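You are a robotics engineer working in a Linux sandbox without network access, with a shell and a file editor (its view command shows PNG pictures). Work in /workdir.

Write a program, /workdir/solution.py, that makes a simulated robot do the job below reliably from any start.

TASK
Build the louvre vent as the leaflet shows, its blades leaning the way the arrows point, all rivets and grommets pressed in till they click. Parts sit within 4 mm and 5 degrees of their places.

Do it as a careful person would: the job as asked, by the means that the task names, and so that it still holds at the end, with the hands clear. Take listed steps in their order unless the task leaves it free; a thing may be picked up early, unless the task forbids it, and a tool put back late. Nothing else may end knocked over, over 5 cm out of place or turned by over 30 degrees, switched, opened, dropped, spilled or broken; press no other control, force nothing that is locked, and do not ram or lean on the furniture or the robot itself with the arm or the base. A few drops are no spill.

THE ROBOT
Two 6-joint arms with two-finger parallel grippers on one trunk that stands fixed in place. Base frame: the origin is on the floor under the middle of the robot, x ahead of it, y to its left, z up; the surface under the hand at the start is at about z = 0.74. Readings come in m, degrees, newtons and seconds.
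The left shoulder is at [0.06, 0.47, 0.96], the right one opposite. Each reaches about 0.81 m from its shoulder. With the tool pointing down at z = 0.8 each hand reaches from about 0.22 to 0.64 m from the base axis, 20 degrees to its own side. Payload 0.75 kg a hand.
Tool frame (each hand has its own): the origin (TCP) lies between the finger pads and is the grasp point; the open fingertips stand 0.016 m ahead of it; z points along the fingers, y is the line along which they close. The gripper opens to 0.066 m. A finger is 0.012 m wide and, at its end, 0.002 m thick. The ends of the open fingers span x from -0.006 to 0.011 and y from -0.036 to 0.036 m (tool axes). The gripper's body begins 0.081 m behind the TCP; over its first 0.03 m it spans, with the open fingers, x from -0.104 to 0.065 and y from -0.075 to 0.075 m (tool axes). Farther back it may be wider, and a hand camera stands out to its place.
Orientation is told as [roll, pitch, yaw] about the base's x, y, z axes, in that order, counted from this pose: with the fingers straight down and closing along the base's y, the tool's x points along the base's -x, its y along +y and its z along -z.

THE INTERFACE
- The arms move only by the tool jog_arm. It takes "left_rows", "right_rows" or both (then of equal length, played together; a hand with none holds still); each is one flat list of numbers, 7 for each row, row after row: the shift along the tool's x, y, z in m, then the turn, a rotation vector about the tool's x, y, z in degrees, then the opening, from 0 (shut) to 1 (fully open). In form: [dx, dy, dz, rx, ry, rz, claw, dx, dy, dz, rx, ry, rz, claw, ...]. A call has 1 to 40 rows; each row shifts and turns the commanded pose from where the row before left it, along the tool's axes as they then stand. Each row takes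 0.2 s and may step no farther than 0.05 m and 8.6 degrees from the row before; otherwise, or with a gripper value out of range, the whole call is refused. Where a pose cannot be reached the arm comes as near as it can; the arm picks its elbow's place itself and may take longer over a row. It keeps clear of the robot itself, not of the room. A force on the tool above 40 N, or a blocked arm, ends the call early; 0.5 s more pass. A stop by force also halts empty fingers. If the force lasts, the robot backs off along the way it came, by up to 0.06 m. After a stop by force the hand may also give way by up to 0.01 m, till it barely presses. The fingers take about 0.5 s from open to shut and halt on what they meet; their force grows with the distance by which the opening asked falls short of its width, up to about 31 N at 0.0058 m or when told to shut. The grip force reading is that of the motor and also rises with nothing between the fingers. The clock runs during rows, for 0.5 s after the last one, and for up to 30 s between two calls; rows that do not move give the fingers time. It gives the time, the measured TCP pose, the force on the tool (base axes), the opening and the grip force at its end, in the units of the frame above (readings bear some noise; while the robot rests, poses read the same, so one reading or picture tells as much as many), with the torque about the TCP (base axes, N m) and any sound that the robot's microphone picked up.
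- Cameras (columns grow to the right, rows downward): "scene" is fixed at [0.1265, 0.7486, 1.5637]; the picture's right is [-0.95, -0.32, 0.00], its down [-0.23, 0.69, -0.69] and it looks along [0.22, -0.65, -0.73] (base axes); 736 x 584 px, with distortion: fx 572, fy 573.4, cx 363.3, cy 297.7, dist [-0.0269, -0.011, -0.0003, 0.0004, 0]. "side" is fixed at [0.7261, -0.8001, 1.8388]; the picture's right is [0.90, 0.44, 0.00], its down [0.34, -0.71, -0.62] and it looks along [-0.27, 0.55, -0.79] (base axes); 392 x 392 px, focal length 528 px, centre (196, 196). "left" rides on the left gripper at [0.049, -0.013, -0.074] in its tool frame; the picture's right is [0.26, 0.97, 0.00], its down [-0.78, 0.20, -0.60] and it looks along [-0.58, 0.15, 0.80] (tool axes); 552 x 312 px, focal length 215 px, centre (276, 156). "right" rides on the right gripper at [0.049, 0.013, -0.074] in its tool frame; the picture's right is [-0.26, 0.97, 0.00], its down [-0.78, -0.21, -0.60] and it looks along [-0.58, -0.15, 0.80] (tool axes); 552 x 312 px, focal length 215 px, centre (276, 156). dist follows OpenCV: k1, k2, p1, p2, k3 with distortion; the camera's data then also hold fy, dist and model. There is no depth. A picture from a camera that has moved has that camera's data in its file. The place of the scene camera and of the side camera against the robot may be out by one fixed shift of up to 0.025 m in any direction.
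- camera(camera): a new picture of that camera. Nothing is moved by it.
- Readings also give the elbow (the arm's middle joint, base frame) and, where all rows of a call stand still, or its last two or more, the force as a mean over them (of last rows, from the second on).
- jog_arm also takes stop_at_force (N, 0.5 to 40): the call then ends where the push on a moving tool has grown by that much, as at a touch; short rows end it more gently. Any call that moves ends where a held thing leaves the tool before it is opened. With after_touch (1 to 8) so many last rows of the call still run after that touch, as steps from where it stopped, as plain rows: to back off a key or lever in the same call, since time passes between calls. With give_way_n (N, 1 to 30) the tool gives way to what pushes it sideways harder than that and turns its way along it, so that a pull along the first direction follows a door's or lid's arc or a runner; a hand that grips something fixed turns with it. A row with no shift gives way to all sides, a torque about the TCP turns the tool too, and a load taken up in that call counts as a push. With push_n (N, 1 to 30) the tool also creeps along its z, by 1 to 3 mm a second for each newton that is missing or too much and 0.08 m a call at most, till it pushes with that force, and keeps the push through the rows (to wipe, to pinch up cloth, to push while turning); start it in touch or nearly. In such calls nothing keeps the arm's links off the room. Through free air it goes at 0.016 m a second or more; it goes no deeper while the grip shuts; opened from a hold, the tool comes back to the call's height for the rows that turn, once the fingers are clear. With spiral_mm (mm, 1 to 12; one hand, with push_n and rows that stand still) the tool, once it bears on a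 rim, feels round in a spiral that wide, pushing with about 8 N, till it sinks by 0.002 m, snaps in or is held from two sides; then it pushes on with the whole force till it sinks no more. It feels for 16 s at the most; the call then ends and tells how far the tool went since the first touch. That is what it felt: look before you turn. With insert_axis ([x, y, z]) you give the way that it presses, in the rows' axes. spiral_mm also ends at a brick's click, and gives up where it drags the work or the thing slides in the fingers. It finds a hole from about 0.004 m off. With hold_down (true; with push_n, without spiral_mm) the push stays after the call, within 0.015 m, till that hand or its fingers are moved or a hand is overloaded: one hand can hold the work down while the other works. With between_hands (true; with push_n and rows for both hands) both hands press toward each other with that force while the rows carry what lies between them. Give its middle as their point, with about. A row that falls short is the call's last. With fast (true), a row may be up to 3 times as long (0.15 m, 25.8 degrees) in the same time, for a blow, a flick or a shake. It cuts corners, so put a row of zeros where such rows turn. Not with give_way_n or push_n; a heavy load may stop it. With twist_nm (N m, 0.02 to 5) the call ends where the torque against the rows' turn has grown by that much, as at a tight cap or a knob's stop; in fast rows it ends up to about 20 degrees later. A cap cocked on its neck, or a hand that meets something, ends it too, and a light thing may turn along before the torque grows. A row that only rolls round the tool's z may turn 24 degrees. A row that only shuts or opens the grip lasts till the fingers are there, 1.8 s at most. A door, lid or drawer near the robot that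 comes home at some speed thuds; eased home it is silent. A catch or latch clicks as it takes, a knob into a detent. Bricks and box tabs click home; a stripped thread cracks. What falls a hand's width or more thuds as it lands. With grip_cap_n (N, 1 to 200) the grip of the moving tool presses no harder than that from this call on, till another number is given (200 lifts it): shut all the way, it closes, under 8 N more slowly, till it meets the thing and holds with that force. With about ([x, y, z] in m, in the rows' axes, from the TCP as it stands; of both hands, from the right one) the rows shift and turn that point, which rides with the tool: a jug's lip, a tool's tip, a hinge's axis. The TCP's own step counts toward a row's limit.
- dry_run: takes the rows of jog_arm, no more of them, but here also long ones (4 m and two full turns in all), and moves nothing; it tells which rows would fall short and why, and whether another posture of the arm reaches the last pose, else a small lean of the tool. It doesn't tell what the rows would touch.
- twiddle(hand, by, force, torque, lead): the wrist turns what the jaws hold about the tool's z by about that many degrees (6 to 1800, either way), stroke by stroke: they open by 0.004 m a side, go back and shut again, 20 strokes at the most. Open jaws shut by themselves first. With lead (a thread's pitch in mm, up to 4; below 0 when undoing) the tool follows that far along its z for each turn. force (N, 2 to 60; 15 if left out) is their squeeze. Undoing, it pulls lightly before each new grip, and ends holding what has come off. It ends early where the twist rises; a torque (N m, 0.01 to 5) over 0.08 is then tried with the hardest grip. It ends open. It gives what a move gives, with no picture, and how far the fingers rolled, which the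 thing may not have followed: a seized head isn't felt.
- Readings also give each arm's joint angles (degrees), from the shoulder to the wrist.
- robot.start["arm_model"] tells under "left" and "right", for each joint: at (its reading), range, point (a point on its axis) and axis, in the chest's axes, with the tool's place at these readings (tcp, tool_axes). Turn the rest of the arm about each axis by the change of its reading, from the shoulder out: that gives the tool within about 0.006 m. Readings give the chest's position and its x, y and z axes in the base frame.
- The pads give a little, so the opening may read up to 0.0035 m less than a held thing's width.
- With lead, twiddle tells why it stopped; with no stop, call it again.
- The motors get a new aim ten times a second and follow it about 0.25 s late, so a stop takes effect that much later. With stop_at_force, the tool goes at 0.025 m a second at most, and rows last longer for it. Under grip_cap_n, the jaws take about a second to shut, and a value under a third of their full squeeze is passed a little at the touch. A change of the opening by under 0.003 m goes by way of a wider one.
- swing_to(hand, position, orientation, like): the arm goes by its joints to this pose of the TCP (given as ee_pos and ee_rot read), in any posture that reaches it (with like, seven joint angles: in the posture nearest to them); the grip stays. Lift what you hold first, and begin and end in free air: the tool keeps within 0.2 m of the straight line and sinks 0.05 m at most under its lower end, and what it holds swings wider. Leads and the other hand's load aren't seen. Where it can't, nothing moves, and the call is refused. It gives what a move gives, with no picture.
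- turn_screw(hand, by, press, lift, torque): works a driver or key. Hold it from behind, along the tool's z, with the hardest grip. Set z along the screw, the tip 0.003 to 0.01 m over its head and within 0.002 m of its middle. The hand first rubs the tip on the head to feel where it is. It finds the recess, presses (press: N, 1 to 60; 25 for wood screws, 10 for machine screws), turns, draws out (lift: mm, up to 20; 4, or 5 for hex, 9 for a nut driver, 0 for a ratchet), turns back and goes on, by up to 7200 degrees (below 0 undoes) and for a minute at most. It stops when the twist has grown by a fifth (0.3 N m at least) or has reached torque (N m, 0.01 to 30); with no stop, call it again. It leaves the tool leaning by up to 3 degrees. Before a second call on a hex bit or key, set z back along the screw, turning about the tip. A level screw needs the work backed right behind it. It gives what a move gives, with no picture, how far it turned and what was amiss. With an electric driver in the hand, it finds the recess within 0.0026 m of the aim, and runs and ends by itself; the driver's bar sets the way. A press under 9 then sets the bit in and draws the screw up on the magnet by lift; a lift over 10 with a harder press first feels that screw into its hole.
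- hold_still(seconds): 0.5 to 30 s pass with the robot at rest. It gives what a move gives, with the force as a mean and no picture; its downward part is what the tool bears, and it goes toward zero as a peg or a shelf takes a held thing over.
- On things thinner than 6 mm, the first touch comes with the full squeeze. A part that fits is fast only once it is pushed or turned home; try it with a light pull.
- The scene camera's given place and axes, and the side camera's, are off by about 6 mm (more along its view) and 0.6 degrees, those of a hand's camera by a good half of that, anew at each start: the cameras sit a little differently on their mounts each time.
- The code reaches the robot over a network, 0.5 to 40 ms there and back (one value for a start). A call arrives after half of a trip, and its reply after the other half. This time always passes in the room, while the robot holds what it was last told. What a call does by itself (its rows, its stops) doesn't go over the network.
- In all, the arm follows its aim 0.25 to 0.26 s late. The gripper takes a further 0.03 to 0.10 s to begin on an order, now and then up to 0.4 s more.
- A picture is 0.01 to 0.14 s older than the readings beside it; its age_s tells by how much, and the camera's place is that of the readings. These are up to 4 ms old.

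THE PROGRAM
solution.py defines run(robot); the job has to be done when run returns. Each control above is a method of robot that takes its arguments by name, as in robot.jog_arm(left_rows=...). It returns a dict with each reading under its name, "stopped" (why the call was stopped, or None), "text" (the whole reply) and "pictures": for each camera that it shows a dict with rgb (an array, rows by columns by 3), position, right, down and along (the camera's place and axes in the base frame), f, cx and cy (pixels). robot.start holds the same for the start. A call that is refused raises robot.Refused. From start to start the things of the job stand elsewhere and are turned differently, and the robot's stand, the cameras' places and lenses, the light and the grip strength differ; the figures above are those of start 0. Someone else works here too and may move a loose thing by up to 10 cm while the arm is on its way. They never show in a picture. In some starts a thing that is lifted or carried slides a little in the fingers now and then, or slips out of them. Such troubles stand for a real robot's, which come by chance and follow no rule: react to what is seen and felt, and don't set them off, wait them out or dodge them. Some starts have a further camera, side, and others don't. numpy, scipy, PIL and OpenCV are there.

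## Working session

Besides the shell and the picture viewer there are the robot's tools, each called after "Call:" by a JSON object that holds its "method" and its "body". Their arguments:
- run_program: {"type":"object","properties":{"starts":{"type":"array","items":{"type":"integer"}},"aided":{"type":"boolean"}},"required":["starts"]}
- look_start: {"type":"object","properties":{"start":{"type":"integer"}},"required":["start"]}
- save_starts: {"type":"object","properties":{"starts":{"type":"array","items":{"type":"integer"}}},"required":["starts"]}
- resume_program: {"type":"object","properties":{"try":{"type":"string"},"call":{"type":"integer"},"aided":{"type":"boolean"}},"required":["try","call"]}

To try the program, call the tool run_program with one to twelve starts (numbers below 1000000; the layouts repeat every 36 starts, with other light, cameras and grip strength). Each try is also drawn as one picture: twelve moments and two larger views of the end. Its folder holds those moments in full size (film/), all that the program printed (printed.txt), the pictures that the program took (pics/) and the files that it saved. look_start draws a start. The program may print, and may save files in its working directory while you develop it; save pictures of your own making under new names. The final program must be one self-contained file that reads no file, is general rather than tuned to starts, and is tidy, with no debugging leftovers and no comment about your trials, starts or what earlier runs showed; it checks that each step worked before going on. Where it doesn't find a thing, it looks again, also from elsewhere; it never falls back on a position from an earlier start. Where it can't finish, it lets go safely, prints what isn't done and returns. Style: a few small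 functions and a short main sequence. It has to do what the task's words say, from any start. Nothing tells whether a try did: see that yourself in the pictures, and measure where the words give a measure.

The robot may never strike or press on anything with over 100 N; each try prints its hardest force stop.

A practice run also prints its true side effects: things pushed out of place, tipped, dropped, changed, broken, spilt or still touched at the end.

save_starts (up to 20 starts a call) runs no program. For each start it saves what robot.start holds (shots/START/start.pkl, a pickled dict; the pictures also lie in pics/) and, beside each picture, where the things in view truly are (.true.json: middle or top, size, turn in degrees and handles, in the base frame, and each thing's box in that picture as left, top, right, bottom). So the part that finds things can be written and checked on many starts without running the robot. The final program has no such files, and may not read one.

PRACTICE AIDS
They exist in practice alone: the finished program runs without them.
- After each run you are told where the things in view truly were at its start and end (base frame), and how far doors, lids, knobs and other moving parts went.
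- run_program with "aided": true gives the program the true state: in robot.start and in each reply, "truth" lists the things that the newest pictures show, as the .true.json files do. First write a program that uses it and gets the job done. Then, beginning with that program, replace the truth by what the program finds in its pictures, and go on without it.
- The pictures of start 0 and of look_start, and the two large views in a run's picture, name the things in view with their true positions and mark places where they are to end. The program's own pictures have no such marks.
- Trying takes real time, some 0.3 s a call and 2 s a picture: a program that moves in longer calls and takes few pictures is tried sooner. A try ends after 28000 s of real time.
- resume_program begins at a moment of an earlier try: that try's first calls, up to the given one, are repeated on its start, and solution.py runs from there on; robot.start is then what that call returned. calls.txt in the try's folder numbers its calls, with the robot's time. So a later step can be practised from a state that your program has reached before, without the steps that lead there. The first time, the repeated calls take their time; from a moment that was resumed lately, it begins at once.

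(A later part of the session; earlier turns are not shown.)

```bash
cd /workdir && cat src/d_kin.py src/e_shapes.py src/f_belief.py
```

```text
# ---------------------------------------------------------------- the arm's geometry

SHOULDERS = {"left": np.array([0.06, 0.47, 0.96]), "right": np.array([0.06, -0.47, 0.96])}
UPPER, FORE, HAND, BEND = 0.30585, 0.3, 0.2, 11.227 * DEG
DOWN = np.diag([-1.0, 1.0, -1.0])
LOWEST, HIGHEST = np.array([[-100, -70, 22, -110, 14, -170], [100, 66, 160, 110, 120, 170]]) * DEG
FRICTION = np.array([0.13, 1.0, 0.4, 0.12, 0.22, 0.25]) * DEG
STIFFNESS = np.array([145, 350, 330, 70, 300, 40])
SAG_PER_LEVER = np.array([0, 2.6, 1.4, 8, 2, 0]) * DEG
MOUNTS = {"left": nudge(np.r_[np.array([48.63, -12.87, -73.52]) * MM, np.array([-31.18, -23.98, 72.41]) * DEG]),
          "right": nudge(np.r_[np.array([48.58, 12.83, -74.2]) * MM, np.array([-25.67, -33.38, 100.76]) * DEG])}
FULL_OPENING, FINGERTIP = 66.2 * MM, np.array([3.7, 0, 15]) * MM


def chain(hand, q):
    """The tool's pose at the joint angles q, and how it moves (in its own axes) with each joint."""
    side = 1 if hand == "right" else -1
    T, joints = pose(SHOULDERS[hand]), []
    for axis, angle, length in zip((side * Z, Y, Y, side * Z, Y, side * Z), q + [0, BEND, -BEND, 0, 0, 0], (0, UPPER, FORE, 0, HAND, 0)):
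        joints.append((T[:3, 3], T[:3, :3] @ axis))
        T = T @ pose(axes=turn(axis * angle)) @ shift(z=length)
    places, axes = np.array(joints).transpose(1, 0, 2)
    return T, np.c_[np.cross(axes, T[:3, 3] - places) @ T[:3, :3], axes @ T[:3, :3]].T


def joints_for(hand, T):
    """The elbow-up joint angles for a tool pose; the arm is straight if the pose is too far."""
    side = 1 if hand == "right" else -1
    wrist = carry(T, -HAND * Z) - SHOULDERS[hand]
    elbow = np.arccos(np.clip((wrist @ wrist - UPPER ** 2 - FORE ** 2) / (2 * UPPER * FORE), -1, 1))
    waist = np.arctan2(wrist[1], wrist[0])
    shoulder = np.arctan2(np.hypot(*wrist[:2]), wrist[2]) - np.arctan2(FORE * np.sin(elbow), UPPER + FORE * np.cos(elbow))
    W = (turn(waist * Z) @ turn((shoulder + elbow) * Y)).T @ T[:3, :3]
    roll, pitch, twist = np.arctan2(W[1, 2], W[0, 2]), np.arccos(np.clip(W[2, 2], -1, 1)), np.arctan2(W[2, 1], -W[2, 0])
    return np.array([side * waist, shoulder - BEND, elbow + BEND, side * roll, pitch, side * twist])


def hand_pose(place, yaw=0, lean=0, toward=0):
    """Fingers down and turned by yaw, then leaning by so many degrees so that they point to the heading toward."""
    across = np.array([np.sin(toward * DEG), -np.cos(toward * DEG), 0])
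    return pose(place, turn(across * lean * DEG) @ turn(Z * yaw * DEG) @ DOWN)


def sag(hand, q):
    """How far the arm's weight draws each joint from its command."""
    T, jacobian = chain(hand, q)
    return -SAG_PER_LEVER * (jacobian.T @ np.r_[T[2, :3], np.cross([-0.01, 0, -0.11], T[2, :3])])


def finger_corners(opening, side):
    """One finger's cross sections, from the tip to its root."""
    sections = ((15, -1.2, 8.6, 0, 2), (0, -6.5, 11.5, 1.5, 10), (-20, -14, 16, 3.6, 20.5),
                (-42, -21.7, 20.5, 5.8, 32), (-52, -24, 30, 7, 38), (-62, -25, 30, 7, 38))
    return np.array([[(x * MM, side * (opening / 2 + y * MM), z * MM) for x in section[:2] for y in section[2:]] for z, *section in sections])


def hand_points(opening):
    """Points on the fingers, the gripper's body, its cameras and the wrist."""
    body = [(x, y, z) for xs, ys, zs in (((-20, 20), range(-75, 76, 25), (-65, -85)), ((45, 65), (-25, 0, 25), (-64, -85)),
                                         ((-104, -80, -55), (-25, 0, 25), (-85, -125)), ((-50, 50), (-45, 45), (-170, -235)))
            for x in xs for y in ys for z in zs]
    fingers = np.array([finger_corners(opening, side) for side in (-1, 1)])
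    between = [fingers[:, :-1] + np.diff(fingers, axis=1) * share for share in np.arange(4) / 4]
    return np.r_[np.reshape(between, (-1, 3)), np.array(body) * MM]


def finger_outline(opening):
    """The edges of both fingers, as the hand's camera sees them when they are open."""
    outline = Shape()
    for side in (-1, 1):
        for line in (((-17.4, 4.5, -30), (-1.2, 0, 15), (8.6, 0, 15)), ((8.6, 1.9, 15), (15.8, 16.9, -20)),
                     ((-7.7, 4.5, -30), (2, 2.1, -2.1), (8, 4.5, -30))):
            outline.path([(x, side * (opening / MM / 2 + y), z) for x, y, z in line], piece=4)
    return outline


def finger_mask(mount, opening):
    mask = np.zeros(SIZE[::-1], np.uint8)
    for side in (-1, 1):
        pixels = project(carry(inv(mount), finger_corners(opening, side)))
        for pair in zip(pixels, pixels[1:]):
            cv2.fillConvexPoly(mask, cv2.convexHull(np.concatenate(pair).round().astype(np.int32)), 1)
    return cv2.dilate(mask, np.ones((5, 5), np.uint8)) > 0


# ---------------------------------------------------------------- the kit's shapes (mm; x away from the robot, z up from each foot)

TABLE, PLATE, FOOT, RIM, SLOT_LEAN = -12, 14, 10, 62, 36.5


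def at(x, y, z):
    return shift(x * MM, y * MM, z * MM)


def robot_shape():
    """The robot's platform with the arms' feet and the space between them, in the base frame."""
    robot = Shape().solid((-200, 190), (-650, 650), (760, 840)).solid((-200, 110), (-560, 560), (840, 960))
    for s in (-1, 1):
        robot.solid((-40, 150), (s * 380, s * 560), (840, 1000))
    return robot


def hand_shape():
    """A nearly shut hand with its cameras and its wrist, in the tool's frame."""
    hand = Shape().solid((-8, 12), (-15, 15), (15, -5)).solid((-16, 17), (-27, 27), (-5, -25)).solid((-25, 30), (-46, 46), (-25, -63))
    hand.solid((-20, 20), (-75, 75), (-63, -85)).solid((20, 65), (-25, 25), (-63, -85))
    return hand.solid((-104, -20), (-25, 25), (-85, -125)).solid((-35, 35), (-40, 40), (-85, -235))


def table_shape():
    """The table, the leaflet that leans on it and room for whatever else lies there, round the board's first place."""
    table = Shape().solid((-270, 500), (-900, 900), (-50, TABLE))
    heights = (TABLE, -4, 8, 26, 60, 100, 150, 200, 250, 310)
    for low, high in zip(heights, heights[1:]):
        table.solid((177 + 0.58 * low, 450), (-310, 150), (TABLE, high))
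    return table.solid((200, 450), (-900, 900), (TABLE, 50)).solid((-270, 500), (-900, -415), (TABLE, 40))


def board_shape():
    board = Shape().block((-245, 124), (-399, 399), (TABLE, 0))
    board.block((-225, -130), (166.7, 381), (0, PLATE))
    for k in range(4):
        board.ring(-150, 189.9 + 55 * k, PLATE, 3.3)
    for s in (-1, 1):
        board.block((-230, -135), (s * 47.8, s * 61.8), (0, 14)).block((-235, -50), (-285 + s * 62.3, -285 + s * 76.8), (0, 14))
    for s, t in SIGNS:
        board.path([(s * x, t * y, 7.7) for x, y in ((64, 139), (64, 150.7), (98, 150.7), (98, 113.6), (86.5, 113.6))])
        board.solid((s * 64, s * 98), (t * 139, t * 150.7), (0, 7.7)).solid((s * 86.5, s * 98), (t * 113.6, t * 150.7), (0, 7.7))
    return board


def housing_shape():
    """With its arrows pointing to -x."""
    housing = Shape().rect((-103.4, 103.4), (-94.8, 94.8), RIM).rect((-81.4, 81.4), (-91.5, 91.5), RIM)
    housing.rect((-67.8, 67.8), (-77.4, 77.4), FOOT).rect((-67.8, 67.8), (-77.4, 77.4), 7)
    for s in (-1, 1):
        housing.solid((s * 81.4, s * 84.5), (-94.8, 94.8), (0, RIM)).solid((-84.5, 84.5), (s * 91.5, s * 94.8), (0, RIM))
        housing.solid((s * 81.4, s * 103.4), (-94.8, 94.8), (59, RIM)).solid((-85.6, 85.6), (s * 91.5, s * 138.2), (0, FOOT))
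        housing.solid((s * 67.8, s * 81.4), (-91.5, 91.5), (7, FOOT)).solid((-81.4, 81.4), (s * 77.4, s * 91.5), (7, FOOT))
        housing.rect((-85.6, 85.6), (s * 94.8, s * 138.2), FOOT).rect((-24.8, 24.8), (s * 106.1, s * 129.6), FOOT)
        arrow = ((21.5, 0), (2, 9.3), (2, 3.2), (-21.3, 3.2), (-21.3, -3.2), (2, -3.2), (2, -9.3))
        housing.path([(-x, s * 117.9 + y, FOOT) for x, y in arrow], closed=True)
        housing.path([(s * 84.5, -94.8, 0), (s * 84.5, 94.8, 0)])
    for s, t in SIGNS:
        housing.ring(s * 55, t * 122, FOOT, 4.3).ring(s * 94, t * 62, RIM, 2.9).path([(s * 84.5, t * 94.8, FOOT), (s * 84.5, t * 94.8, 59)])
    return housing


def comb_shape():
    """Lengthwise along y, with the tops of its slots leaning to -y."""
    outline, slope = [(-77.5, 0), (-80.7, 3), (-80.7, 46.2)], np.tan(SLOT_LEAN * DEG)
    for y in -71.4 + 23.95 * np.arange(6):
        outline += [(y, 46.2), (y + 27.6 * slope, 18.6), (y + 27.6 * slope + 4, 18.6), (y + 6, 43.5), (y + 6, 46.2)]
    outline += [(80.7, 46.2), (80.7, 3), (77.5, 0)]
    comb = Shape().solid((-5.3, 5.3), (-80.7, 80.7), (0, 46.2))
    for x in (-5.3, 5.3):
        comb.path([(x, y, z) for y, z in outline], closed=True)
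    for y in [y for y, z in outline if z > 46]:
        comb.path([(-5.3, y, 46.2), (5.3, y, 46.2)])
    return comb


def blade_shape():
    """Lengthwise along y, standing on the edge that has the ears."""
    blade = Shape().solid((-1.3, 1.3), (-90, 90), (0, 30.5)).solid((-1.3, 1.3), (-72, 72), (0, 46.3))
    half = [(90, 0), (90, 30.5), (72, 30.5), (72, 46.3)]
    for x in (-1.3, 1.3):
        blade.path([(x, y, z) for y, z in half] + [(x, -y, z) for y, z in half[::-1]], closed=True)
    return blade


def screen_shape():
    screen = Shape().rect((-76.5, 76.5), (-90.2, 90.2), 3).solid((-76.5, 76.5), (-90.2, 90.2), (0, 3))
    for s in (-1, 1):
        screen.rect((-66, 66), (s * 6.6, s * 79.5), 3)
    return screen.block((-19.5, 19.5), (-5.6, 5.6), (3, 17.5))


def frame_shape():
    frame = Shape().rect((-106, 106), (-98.2, 98.2), 12).rect((-78, 78), (-74, 74), 12).block((79, 83), (-39, 39), (12, 36))
    for s in (-1, 1):
        frame.solid((s * 78, s * 106), (-98.2, 98.2), (9, 12)).solid((-106, 106), (s * 74, s * 98.2), (9, 12))
        frame.solid((-106, 106), (s * 96, s * 98.2), (0, 12)).solid((s * 104, s * 106), (-98.2, 98.2), (0, 12))
    for s, t in SIGNS:
        frame.ring(s * 94, t * 62, 12, 3.2)
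    return frame


class Pin(Shape):
    """A round head with a bevelled top on a tapered stem; its origin lies under the head."""

    def __init__(self, radius, height, bevel, stem_radius, stem, bore=0):
        super().__init__()
        self.radius, self.height, self.stem, self.bore = radius, height, stem, bore
        self.profiles = (((radius, 0), (radius, height - bevel[1]), (radius - bevel[0], height)),
                         ((stem_radius - 0.8, -stem), (stem_radius, 1.5 - stem), (stem_radius, 0)))
        for r, zs in ((radius, (0, height)), (stem_radius, (-stem, 0))):
            self.solid((-0.85 * r, 0.85 * r), (-0.85 * r, 0.85 * r), zs)

    def seen_from(self, eye):
        """The rims and flanks that show from this place."""
        outline, facing, away, up = Shape(), np.arctan2(eye[1], eye[0]), np.hypot(*eye[:2]) / MM, eye[2] / MM
        for profile in self.profiles:
            flanks = [np.arccos(np.clip((r + (R - r) / (H - h) * (up - h)) / away, -1, 1)) for (r, h), (R, H) in zip(profile, profile[1:])]
            halves = [np.pi * (up < profile[0][1]), *flanks, np.pi * (up > profile[-1][1])]
            for (r, z), half in zip(profile, np.maximum(halves[:-1], halves[1:])):
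                angles = facing + np.linspace(-half, half, int(half * np.sqrt(r)) + 3)
                outline.path(np.c_[1.02 * r * np.cos(angles), 1.02 * r * np.sin(angles), z + 0 * angles])
            for ends, half, side in [(profile[k:k + 2], flanks[k], side) for k in (0, 1) for side in (-1, 1) if 0 < flanks[k] < np.pi]:
                outline.path([(r * np.cos(facing + side * half), r * np.sin(facing + side * half), z) for r, z in ends], piece=4)
        if self.bore and up > self.height:
            outline.ring(0, 0, self.height, self.bore)
        middles = outline.edges.mean(1)
        rays = middles[:, None] + np.linspace(0.5, 25, 30)[:, None] * MM * unit(eye)
        inside = (np.hypot(rays[..., 0], rays[..., 1]) < self.radius * MM) & (np.abs(rays[..., 2] / MM - self.height / 2) < self.height / 2)
        on_stem = (middles[:, 2] < 1e-6) & (np.hypot(*middles.T[:2]) < 0.7 * self.radius * MM)
        outline.edges = outline.edges[~(inside.any(1) & on_stem)]
        return outline


# ---------------------------------------------------------------- what is known, and how surely

SEEN, FOUND, CLEAR = 0.47, 0.55, 0.63
HAND_SHAPE = hand_shape()


class Belief:
    """A Kalman filter over unknowns of six numbers each: poses, and the errors of joint readings."""

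    def __init__(self):
        self.guesses, self.doubt = [], np.zeros((0, 0))

    def linearise(self, function):
        T, slopes = function(), np.zeros((6, len(self.doubt)))
        for guess in self.guesses:
            value = guess.value
            guess.bump(np.arange(1, 7) * 1e-4)
            matters = np.abs(function() - T).max() > 1e-9
            for k in range(6 * matters):
                guess.value = value
                guess.bump(np.eye(6)[k] * 1e-5)
                slopes[:, guess.slot.start + k] = gap(T, function()) / 1e-5
            guess.value = value
        return T, slopes

    def update(self, slopes, before, change, after):
        """Takes in that a pose with these slopes moved by change, and its doubt from before to after."""
        gain = self.doubt @ slopes.T @ np.linalg.inv(before)
        self.doubt = self.doubt - gain @ (before - after) @ gain.T
        self.doubt = (self.doubt + self.doubt.T) / 2
        for guess in self.guesses:
            guess.bump(gain[guess.slot] @ change)

    def measure(self, function, T, noise):
        """Takes in that the pose function() was found to be T."""
        prior, slopes = self.linearise(function)
        before = slopes @ self.doubt @ slopes.T + doubt_of(0.2, 0.1)
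        share = before @ np.linalg.inv(before + noise)
        self.update(slopes, before, share @ gap(prior, T), before - share @ before)

    def widened(self, slack):
        """The doubt if some guesses had shifted unnoticed, each within its slack."""
        doubt = self.doubt.copy()
        for guess, more in slack:
            doubt[guess.slot, guess.slot] += more
        return doubt


class Guess:
    def __init__(self, belief, value, doubt):
        self.belief, self.slot = belief, slice(len(belief.doubt), len(belief.doubt) + 6)
        belief.guesses.append(self)
        belief.doubt = np.pad(belief.doubt, (0, 6))
        self.reset(value, doubt)

    def reset(self, value, doubt):
        self.value = value
        self.fade(0, doubt)

    def fade(self, keep, doubt):
        self.belief.doubt[self.slot] *= keep
        self.belief.doubt[:, self.slot] *= keep
        self.belief.doubt[self.slot, self.slot] += doubt

    def bump(self, change):
        self.value = self.value + change if self.value.ndim == 1 else self.value @ nudge(change)


class Thing:
    """Something with a shape. Its place is told in the frame of what carries it: another thing, a hand or the room."""

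    def __init__(self, cell, name, shape, carrier, place, doubt):
        self.name, self.shape, self.carrier, self.place = name, shape, carrier, Guess(cell.belief, place, doubt)
        cell.things.append(self)

    def pose(self):
        return self.carrier.pose() @ self.place.value if self.carrier else self.place.value

    def hand_over(self, carrier, doubt, place=None):
        self.place.reset(inv(carrier.pose()) @ self.pose() if place is None else place, doubt)
        self.carrier = carrier

    def loosen(self, mm, degrees, about=np.eye(4)):
        self.place.fade(1, moved_doubt(about, doubt_of(mm, degrees)))


class View:
    """One picture from a hand's camera."""

    def __init__(self, arm):
        picture = arm.cell.robot.camera(camera=arm.hand)["pictures"][arm.hand]
        axes = Rotation.from_matrix(np.array([picture[key] for key in ("right", "down", "along")]).T).as_matrix()
        arm.note(pose(picture["position"], axes) @ inv(MOUNTS[arm.hand]))
        self.arm, self.cell, self.image = arm, arm.cell, edge_image(picture["rgb"])
        self.blocked = finger_mask(arm.mount.value, arm.opening)

    def place_of(self, thing):
        return inv(self.arm.eye()) @ thing.pose()

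    def others(self, thing):
        things = [other for other in self.cell.things if other is not thing and len(other.shape.edges)]
        return [(other.shape, self.place_of(other)) for other in things] + [(HAND_SHAPE, inv(self.arm.eye()) @ self.arm.other().pose())]

    def odds(self, thing, turned):
        """Log odds of the picture's edges if the thing were turned so."""
        T = self.place_of(thing) @ turned
        probes = Probes(self.image, self.blocked, in_sight(thing.shape, T, self.others(thing)), T, 4)
        return probes.weight @ probes.evidence[:, 6:11].max(1) if probes.count else 0

    def fit(self, shape, function, others=(), slack=()):
        """Matches a shape that is expected at the camera-frame pose function(), and learns from it if it is there.

        If the match is not clear, it is tried again with the slack, and that fit is taken if it is much better."""
        belief, best = self.cell.belief, None
        prior, slopes = belief.linearise(function)
        outline, bar = in_sight(shape, prior, others), SEEN
        for doubt in [belief.doubt] + [belief.widened(slack)] * bool(slack):
            before = slopes @ doubt @ slopes.T + doubt_of(0.2, 0.1)
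            T, after, quality = match(self.image, self.blocked, outline, prior, before)
            if quality > bar:
                best, belief.doubt = (before, gap(prior, T), after), doubt
            if quality > CLEAR:
                break
            bar = max(0.6, quality + 0.11)
        if best:
            belief.update(slopes, *best)
        return best is not None

    def sees(self, thing, *slack):
        return self.fit(thing.shape, lambda: self.place_of(thing), self.others(thing), slack)

    def locate(self):
        """Learns where the camera is from all the landmarks at once."""
        board, whole = self.cell.board, Shape()
        whole.edges = np.concatenate([carry(inv(board.pose()) @ thing.pose(), thing.shape.edges) for thing in self.cell.landmarks])
        return self.fit(whole, lambda: self.place_of(board), self.others(None), [(self.arm.flex, doubt_of(5, 1))])

    def best_of(self, shape, poses, doubt, others=()):
        """The quality and the fitted pose of the best of some poses in the room."""
        fits = [match(self.image, self.blocked, in_sight(shape, T, others), T, doubt) for T in inv(self.arm.eye()) @ np.reshape(poses, (-1, 4, 4))]
        return max(((quality, self.arm.eye() @ T) for T, _, quality in fits), key=lambda fit: fit[0], default=(0, None))

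    def likeliest(self, shape, poses, count):
        """A few unlike ones out of very many poses in the room."""
        order, chosen = np.argsort(-sweep(self.image, self.blocked, shape, inv(self.arm.eye()) @ poses)), []
        while len(order) and len(chosen) < count:
            chosen.append(poses[order[0]])
            order = order[np.abs(poses[order] - chosen[-1])[:, :3].reshape(-1, 12) @ np.tile([0.05, 0.05, 0.05, 1], 3) > 0.02]
        return chosen

    def blobs(self, tint, least):
        """Points just over the board's plane where something small has more of this tint than what is round it, strongest first."""
        xs, ys = np.meshgrid(np.arange(-0.3, 0.25, 0.002), np.arange(-0.44, 0.6, 0.002))
        points = carry(self.cell.board.pose(), np.dstack([xs, ys, np.full_like(xs, 0.008)]))
        pixels = project(carry(inv(self.arm.eye()), points)).astype(np.float32)
        tone = cv2.remap(self.image @ np.float32(tint), pixels, None, cv2.INTER_LINEAR, borderMode=cv2.BORDER_REPLICATE)
        tone, unseen = cv2.GaussianBlur(tone, (0, 0), 1.7), cv2.remap(self.blocked.view(np.uint8), pixels, None, cv2.INTER_NEAREST, borderValue=1)
        around = np.sort([np.roll(tone, (round(10 * np.sin(a)), round(10 * np.cos(a))), (0, 1)) for a in np.arange(10) * np.pi / 5], 0)
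        score = np.where(unseen | (tone < least), 0, tone - around[-3])
        peaks = (score > 0.55) & (score == cv2.dilate(score, np.ones((13, 13))))
        return points[peaks][np.argsort(-(score + tone)[peaks])]


def flat_places(middle, reach, yaws, step=0.006):
    """A grid of poses round the pose middle, shifted and turned in the level plane."""
    shifts = [shift(x, y) for x in np.arange(-reach[0], reach[0] + 1e-6, step) for y in np.arange(-reach[1], reach[1] + 1e-6, step)]
    turned = [pose(middle[:3, 3], turn(Z * yaw * DEG) @ middle[:3, :3]) for yaw in yaws]
    return (np.array(shifts)[:, None] @ np.array(turned)).reshape(-1, 4, 4)
```

```bash
cd /workdir && cat src/g_arm.py src/h_cell.py
```

```text
# ---------------------------------------------------------------- moving an arm

class Trouble(Exception):
    """A step did not go as it should."""


def raised(T, mm):
    return shift(z=mm * MM) @ T


class Arm:
    def __init__(self, cell, hand):
        self.cell, self.hand, self.side = cell, hand, 1 if hand == "left" else -1
        self.claw, self.parked, self.adrift = 1.0, False, True
        self.q = self.held = self.undo = self.view = None
        self.bias, self.friction = np.zeros(6), FRICTION
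        self.offsets = Guess(cell.belief, np.zeros(6), np.diag((np.array([1.2, 0.6, 0.8, 3, 1.5, 1.8]) * DEG) ** 2))
        self.flex = Guess(cell.belief, np.zeros(6), doubt_of(0.8, 0.2))
        self.mount = Guess(cell.belief, MOUNTS[hand], doubt_of(3, 0.35))
        self.read(cell.robot.start)
        self.aim = chain(hand, self.q)[0]

    def other(self):
        return self.cell.arms[self.hand == "left"]

    def read(self, reply):
        axes = Rotation.from_euler("xyz", reply[self.hand + "_ee_rot"], degrees=True).as_matrix() @ DOWN
        self.note(pose(reply[self.hand + "_ee_pos"], axes))
        self.opening, self.force = reply[self.hand + "_opening"], np.array(reply[self.hand + "_wrist_force"])

    def note(self, T):
        """Takes a reading of the tool's pose. What was learnt of the arm's flex fades as its posture changes."""
        q = joints_for(self.hand, T)
        keep = 1 if self.q is None else np.exp(-np.abs(q - self.q) @ [2, 2, 1.5, 1, 1, 0.7])
        self.q, self.flex.value = q, self.flex.value * keep
        self.flex.fade(keep, (1 - keep ** 2) * doubt_of(0.7, 0.2) + (1 - keep) ** 3 * doubt_of(2.5, 0.5))

    def pose(self, q=None):
        """Where the tool truly is when the joints read q."""
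        return chain(self.hand, (self.q if q is None else q) + self.offsets.value)[0] @ nudge(self.flex.value)

    def eye(self):
        return self.pose() @ self.mount.value

    def joints(self, T):
        return joints_for(self.hand, T @ inv(nudge(self.flex.value))) - self.offsets.value

    def margin(self, T):
        """Degrees that the joints have to spare at this pose."""
        q = self.joints(T)
        return np.minimum(q - LOWEST, HIGHEST - q).min() / DEG

    def room(self, T, opening=None, ignore=()):
        """The gap in mm between the hand, with what it holds, and everything else."""
        points = hand_points(self.opening if opening is None else opening)
        if self.held and self.held not in ignore:
            points = np.r_[points, carry(self.held.place.value, self.held.shape.surface())]
        return self.cell.clearance(carry(T, points), ignore) / MM

    def command(self, q):
        return chain(self.hand, np.clip(q - sag(self.hand, q), LOWEST - 4 * DEG, HIGHEST + 3.7 * DEG))[0]

    def swing(self, q):
        """Goes to these joint readings through free air, and so makes the commanded pose known."""
        T = self.command(q)
        self.cell.call("swing_to", hand=self.hand, position=T[:3, 3].tolist(), like=np.insert(q / DEG, 2, 0).tolist(),
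                       orientation=Rotation.from_matrix(T[:3, :3] @ DOWN).as_euler("xyz", degrees=True).tolist())
        self.aim, self.adrift = T, False

    def send(self, aims):
        """Plays commanded poses, one a row."""
        rows = []
        for T in aims:
            step = gap(self.aim, T)
            for left in range(int(max(np.linalg.norm(step[:3]) / 0.047, np.linalg.norm(step[3:]) / DEG / 8.4)) + 1, 0, -1):
                step = gap(self.aim, T) / left
                rows.append([*step[:3], *step[3:] / DEG, self.claw])
                self.aim = self.aim @ nudge(step)
        for first in range(0, len(rows), 40):
            reply = self.cell.call("jog_arm", **{self.hand + "_rows": np.ravel(rows[first:first + 40]).tolist()})
            if reply["stopped"] or "short by" in reply["text"]:
                self.aim, self.adrift = chain(self.hand, self.q)[0], True
                raise Trouble(f"the {self.hand} arm was stopped")

    def follow(self, path, push=None):
        """Runs through joint readings, leading each joint by its friction and by what the push (N) needs.

        Without a push the way is free, so the arm learns its friction from where it ends, and then rests."""
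        T, jacobian = chain(self.hand, self.q)
        effort = 0 if push is None else jacobian[:3].T @ (push @ T[:3, :3]) / STIFFNESS
        ways = np.clip((np.diff([self.q, *path], axis=0) + effort) / (0.05 * DEG), -1, 1)
        aims = [self.command(q + effort + self.bias + self.friction * way) for q, way in zip(path, ways)]
        self.send(aims + [aims[-1]] + (push is None) * [aims[-1], self.command(path[-1] + self.bias)])
        if push is None:
            miss = np.clip(path[-1] - self.q, -0.4 * DEG, 0.4 * DEG) * [0.25, 0.3, 0.25, 0.1, 0.2, 0.1]
            self.bias = np.clip(self.bias + miss, -0.7 * DEG, 0.7 * DEG)
            self.friction = np.clip(self.friction + miss * ways[-1], 0.5 * FRICTION, 1.5 * FRICTION)

    def line(self, start, end, speed):
        way = gap(start, end)
        count = int(max(np.linalg.norm(way[:3]), np.linalg.norm(way[3:]) / 4) / (0.2 * speed)) + 1
        return [np.clip(self.joints(start @ nudge(way * share)), LOWEST - 3 * DEG, HIGHEST + 2 * DEG) for share in np.arange(1, count + 1) / count]

    def glide(self, T, speed=0.06, push=None):
        self.follow(self.line(self.pose(), T, speed), push)

    def relax(self):
        self.send([self.command(self.q + self.bias)])

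    def error(self, T):
        """How far the fingertips are from a pose, in mm; the height counts less."""
        way = carry(T, FINGERTIP) - carry(self.pose(), FINGERTIP)
        return max(np.linalg.norm(way * [1, 1, 0.6]), 0.07 * np.linalg.norm(gap(self.pose(), T)[3:])) / MM

    def settle(self, T, within, tries=6):
        """Corrects the pose in free air till it is within so many mm."""
        for attempt in range(tries):
            if self.error(T) < within * (1 + attempt / 8):
                break
            self.glide(T)
            if self.force[2] > 20:
                self.glide(raised(self.pose(), 10))
                raise Trouble(f"the {self.hand} hand met something")

    def move(self, T):
        """Goes up, across and down to a pose, as low as is safe."""
        start = self.pose()
        for height in max(start[2, 3], T[2, 3]) + np.arange(0, 0.2, 0.02):
            ends = [shift(z=height - end[2, 3]) @ end for end in (start, T)]
            first, last = [np.clip(self.joints(end), LOWEST, HIGHEST) for end in ends]
            count = int(np.abs((last - first) / DEG / [3, 3, 5, 7, 7, 7.5]).max() * 1.2) + 1
            across = [first + (last - first) * share for share in np.interp(np.arange(1, count + 1) / count, (0, 0.15, 0.85, 1), (0, 0.08, 0.92, 1))]
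            if all(self.room(self.pose(q)) > 15 for q in across):
                break
        if self.adrift:
            self.glide(ends[0])
            self.swing(first)
        self.bias = self.bias * [0, 0.7, 0.3, 0, 0, 0]
        self.follow(self.line(self.pose(), ends[0], 0.1) + across + self.line(ends[1], T, 0.1))

    def park(self):
        if not self.parked:
            self.move(hand_pose((0.34, self.side * 0.42, 0.98), -self.side * 10, 10))
        self.parked = True

    def travel(self, T):
        self.other().park()
        self.parked = False
        self.move(T)

    def grip(self, width):
        self.claw = float(np.clip(width * MM / FULL_OPENING, 0, 1))
        self.send([self.aim] * 3)

    def look(self, *things):
        """Takes a picture and finds the camera's place by the fixed things. Tells whether these things are where they are thought to be."""
        self.view = View(self)
        self.view.locate()
        for landmark in self.cell.landmarks[2:]:
            landmark in things or self.view.sees(landmark)
        return all([self.view.sees(thing) for thing in things])


# ---------------------------------------------------------------- the parts and the work place

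Grasp = namedtuple("Grasp", "pose width cost")


def grasp_at(point, lean=0, yaw=0, beyond=0):
    """The tool's pose in a part's frame: its fingertips lie so far beyond the point, leaning about their closing line."""
    return hand_pose(np.array(point) * MM, yaw) @ spin(Y, -lean) @ pose(Z * beyond * MM - FINGERTIP)


def edge_grasps(width, spots, lowest, leans, yaw=0):
    """Grasps at spots (x, y, cost) that keep the fingertips' lower corner at the height lowest."""
    return [Grasp(grasp_at((x, y, lowest + 5 * abs(np.sin(lean * DEG))), lean, yaw), width, cost + abs(lean - 8) / 10)
            for x, y, cost in spots for lean in leans]


def pin_grasps(pin):
    """Grasps of a pin's head from above, from the side and from below, and of the whole pin by its ends."""
    for lean, sign in itertools.product((0, 10, 20, 30, 40, 50, 60, 70, 120, 130, 135, 140), (1, -1)):
        up = 2.6 + 5 * np.sin(lean * DEG) + 2.5 * abs(np.cos(lean * DEG))
        T = grasp_at((0, 0, up if lean < 90 else pin.height - up), sign * lean, beyond=2.5)
        yield Grasp(T, 2 * pin.radius, abs(min(lean, 70) - 12) / 10 + (sign < 0))
    for sign in (1, -1):
        yield Grasp(at(0, 0, (pin.height - pin.stem) / 2) @ spin(X, sign * 90) @ grasp_at((0, 0, -4.5)), pin.height + pin.stem, 6)


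class Kind:
    """What all parts of one sort share: shape, grasps, how many turns about z leave them alike and, for pins, their tint."""

    def __init__(self, name, shape, grasps, turns, tint=None):
        self.name, self.shape, self.grasps, self.tint = name, shape, sorted(grasps, key=lambda grasp: grasp.cost), tint
        self.is_pin = tint is not None
        self.turns = [spin(Z, 360 * k / turns) for k in range(turns)]


GROMMET_SHAPE, RIVET_SHAPE = Pin(8.85, 10, (0.75, 1.8), 4, 6, 3.4), Pin(7.3, 10, (0.8, 2.2), 2.8, 12)
BORDERS = [(x, y, -x / 12) for x in (-15, -39) for y in (86, -86)]
GROMMET = Kind("grommet", GROMMET_SHAPE, pin_grasps(GROMMET_SHAPE), 24, ((-1, 0, 0), -4.4))
RIVET = Kind("rivet", RIVET_SHAPE, pin_grasps(RIVET_SHAPE), 24, ((0, -1, 0), 0.3))
SCREEN = Kind("screen", screen_shape(), edge_grasps(12, ((0, 0, 0), (-8, 0, 1)), 5.5, (0, 10, 15, 20)), 2)
COMB = Kind("comb", comb_shape(), edge_grasps(11, ((0, -2, 0), (0, -26, 2)), 30, (0, 10, 20, 30, 40), 90), 1)
BLADE = Kind("blade", blade_shape(), edge_grasps(3, ((0, 0, 0), (0, -15, 0.3), (0, -30, 1)), 30, (0, 10, 20, 30), 90)
             + edge_grasps(3, ((0, 0, 8),), 40, (0, 20), 90), 2)
FRAME = Kind("frame", frame_shape(), edge_grasps(24, BORDERS, 5, (0, 10, 20, 30, 40)) + edge_grasps(24, BORDERS, 5, (0, -15, -30), 180), 1)


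class Part(Thing):
    """A part of the kit. While it is lost, it is thought to be out of the way under the table."""

    def __init__(self, cell, kind, place, doubt):
        super().__init__(cell, kind.name, kind.shape, cell.board, place, doubt)
        self.kind, self.tried = kind, Counter()

    def lost(self):
        return self.pose()[2, 3] < 0.6

    def lose(self, cell):
        self.hand_over(cell.table, doubt_of(1, 1), inv(cell.table.pose()) @ pose((*self.pose()[:2, 3], 0.5)))


def straight(*distances, way=Z):
    return [pose(way * mm * MM) for mm in distances]


class Seat:
    """A place for a part, with the steps that lead there: shifts and tilts in the carrier's axes. The fingers let go at the last one.

    A part snaps into it, is watched by the other hand on its way in, or need only be laid there roughly."""

    def __init__(self, carrier, place, steps, manner="plain", cost=0):
        self.carrier, self.place, self.steps, self.manner, self.cost = carrier, place, steps, manner, cost

    def pose(self, step=np.eye(4)):
        return self.carrier.pose() @ pose(self.place[:3, 3]) @ step @ pose(axes=self.place[:3, :3])

    def way(self):
        """The direction that leads out of the seat."""
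        return unit((self.pose(self.steps[-2]) - self.pose(self.steps[-1]))[:3, 3])


class Cell:
    def __init__(self, robot):
        self.robot, self.belief, self.things, self.snaps = robot, Belief(), [], 0
        self.arms = Arm(self, "left"), Arm(self, "right")
        Thing(self, "robot", robot_shape(), None, np.eye(4), np.zeros((6, 6)))
        self.table = Thing(self, "table", table_shape(), None, shift(0.57, -0.02, 0.752), doubt_of([100, 100, 4], [0.1, 0.1, 5]))
        self.board = Thing(self, "board", board_shape(), self.table, np.eye(4), doubt_of([1, 1, 0.01], [0.01, 0.01, 0.2]))
        self.housing = Thing(self, "housing", housing_shape(), self.board, np.eye(4), doubt_of([0.6, 0.6, 0.1], [0.02, 0.02, 0.3]))
        self.landmarks = [self.housing, self.board]
        self.grommets = [Part(self, GROMMET, at(-205, 189.9 + 55 * k, PLATE), doubt_of([0.8, 0.8, 0.5], 0.5)) for k in range(4)]
        self.screen = Part(self, SCREEN, at(42, -285.5, 0), doubt_of([3, 3, 0.2], [0.1, 0.1, 1]))
        self.combs = [Part(self, COMB, at(x, -0.5, 0), doubt_of([0.6, 2, 0.2], [0.1, 0.7, 0.3])) for x in (-155, -210)]
        self.blades = [Part(self, BLADE, at(-65 - 31 * k, -285.5, 0), doubt_of([0.6, 2, 0.2], [0.1, 1.5, 0.3])) for k in range(6)]
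        self.frame = Part(self, FRAME, at(20, 300, -200), doubt_of(1, 1))
        self.rivets = [Part(self, RIVET, at(-180, 280, -200), doubt_of(1, 1)) for _ in range(4)]

    def clearance(self, points, ignore=()):
        things = [thing for thing in self.things if thing not in ignore and thing.carrier not in self.arms]
        return min(thing.shape.distance(carry(inv(thing.pose()), points)) for thing in things)

    def jolt(self):
        """Allows for the little that fitting a part may have shifted the loose landmarks."""
        for thing in self.landmarks:
            thing.loosen([0.3, 0.3, 0.02], [0.01, 0.01, 0.1])

    def call(self, control, **arguments):
        """Makes a move, takes its readings and counts the pins that were heard to snap in and did not pop out."""
        try:
            reply = getattr(self.robot, control)(**arguments)
        except self.robot.Refused as refusal:
            raise Trouble(f"a move was refused ({refusal})") from refusal
        for arm in self.arms:
            arm.read(reply)
        heard = reply["text"].partition("heard:")[2].partition("\n")[0]
        self.snaps += heard.count("snap") + heard.count("click") - heard.count("pop")
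        return reply
```

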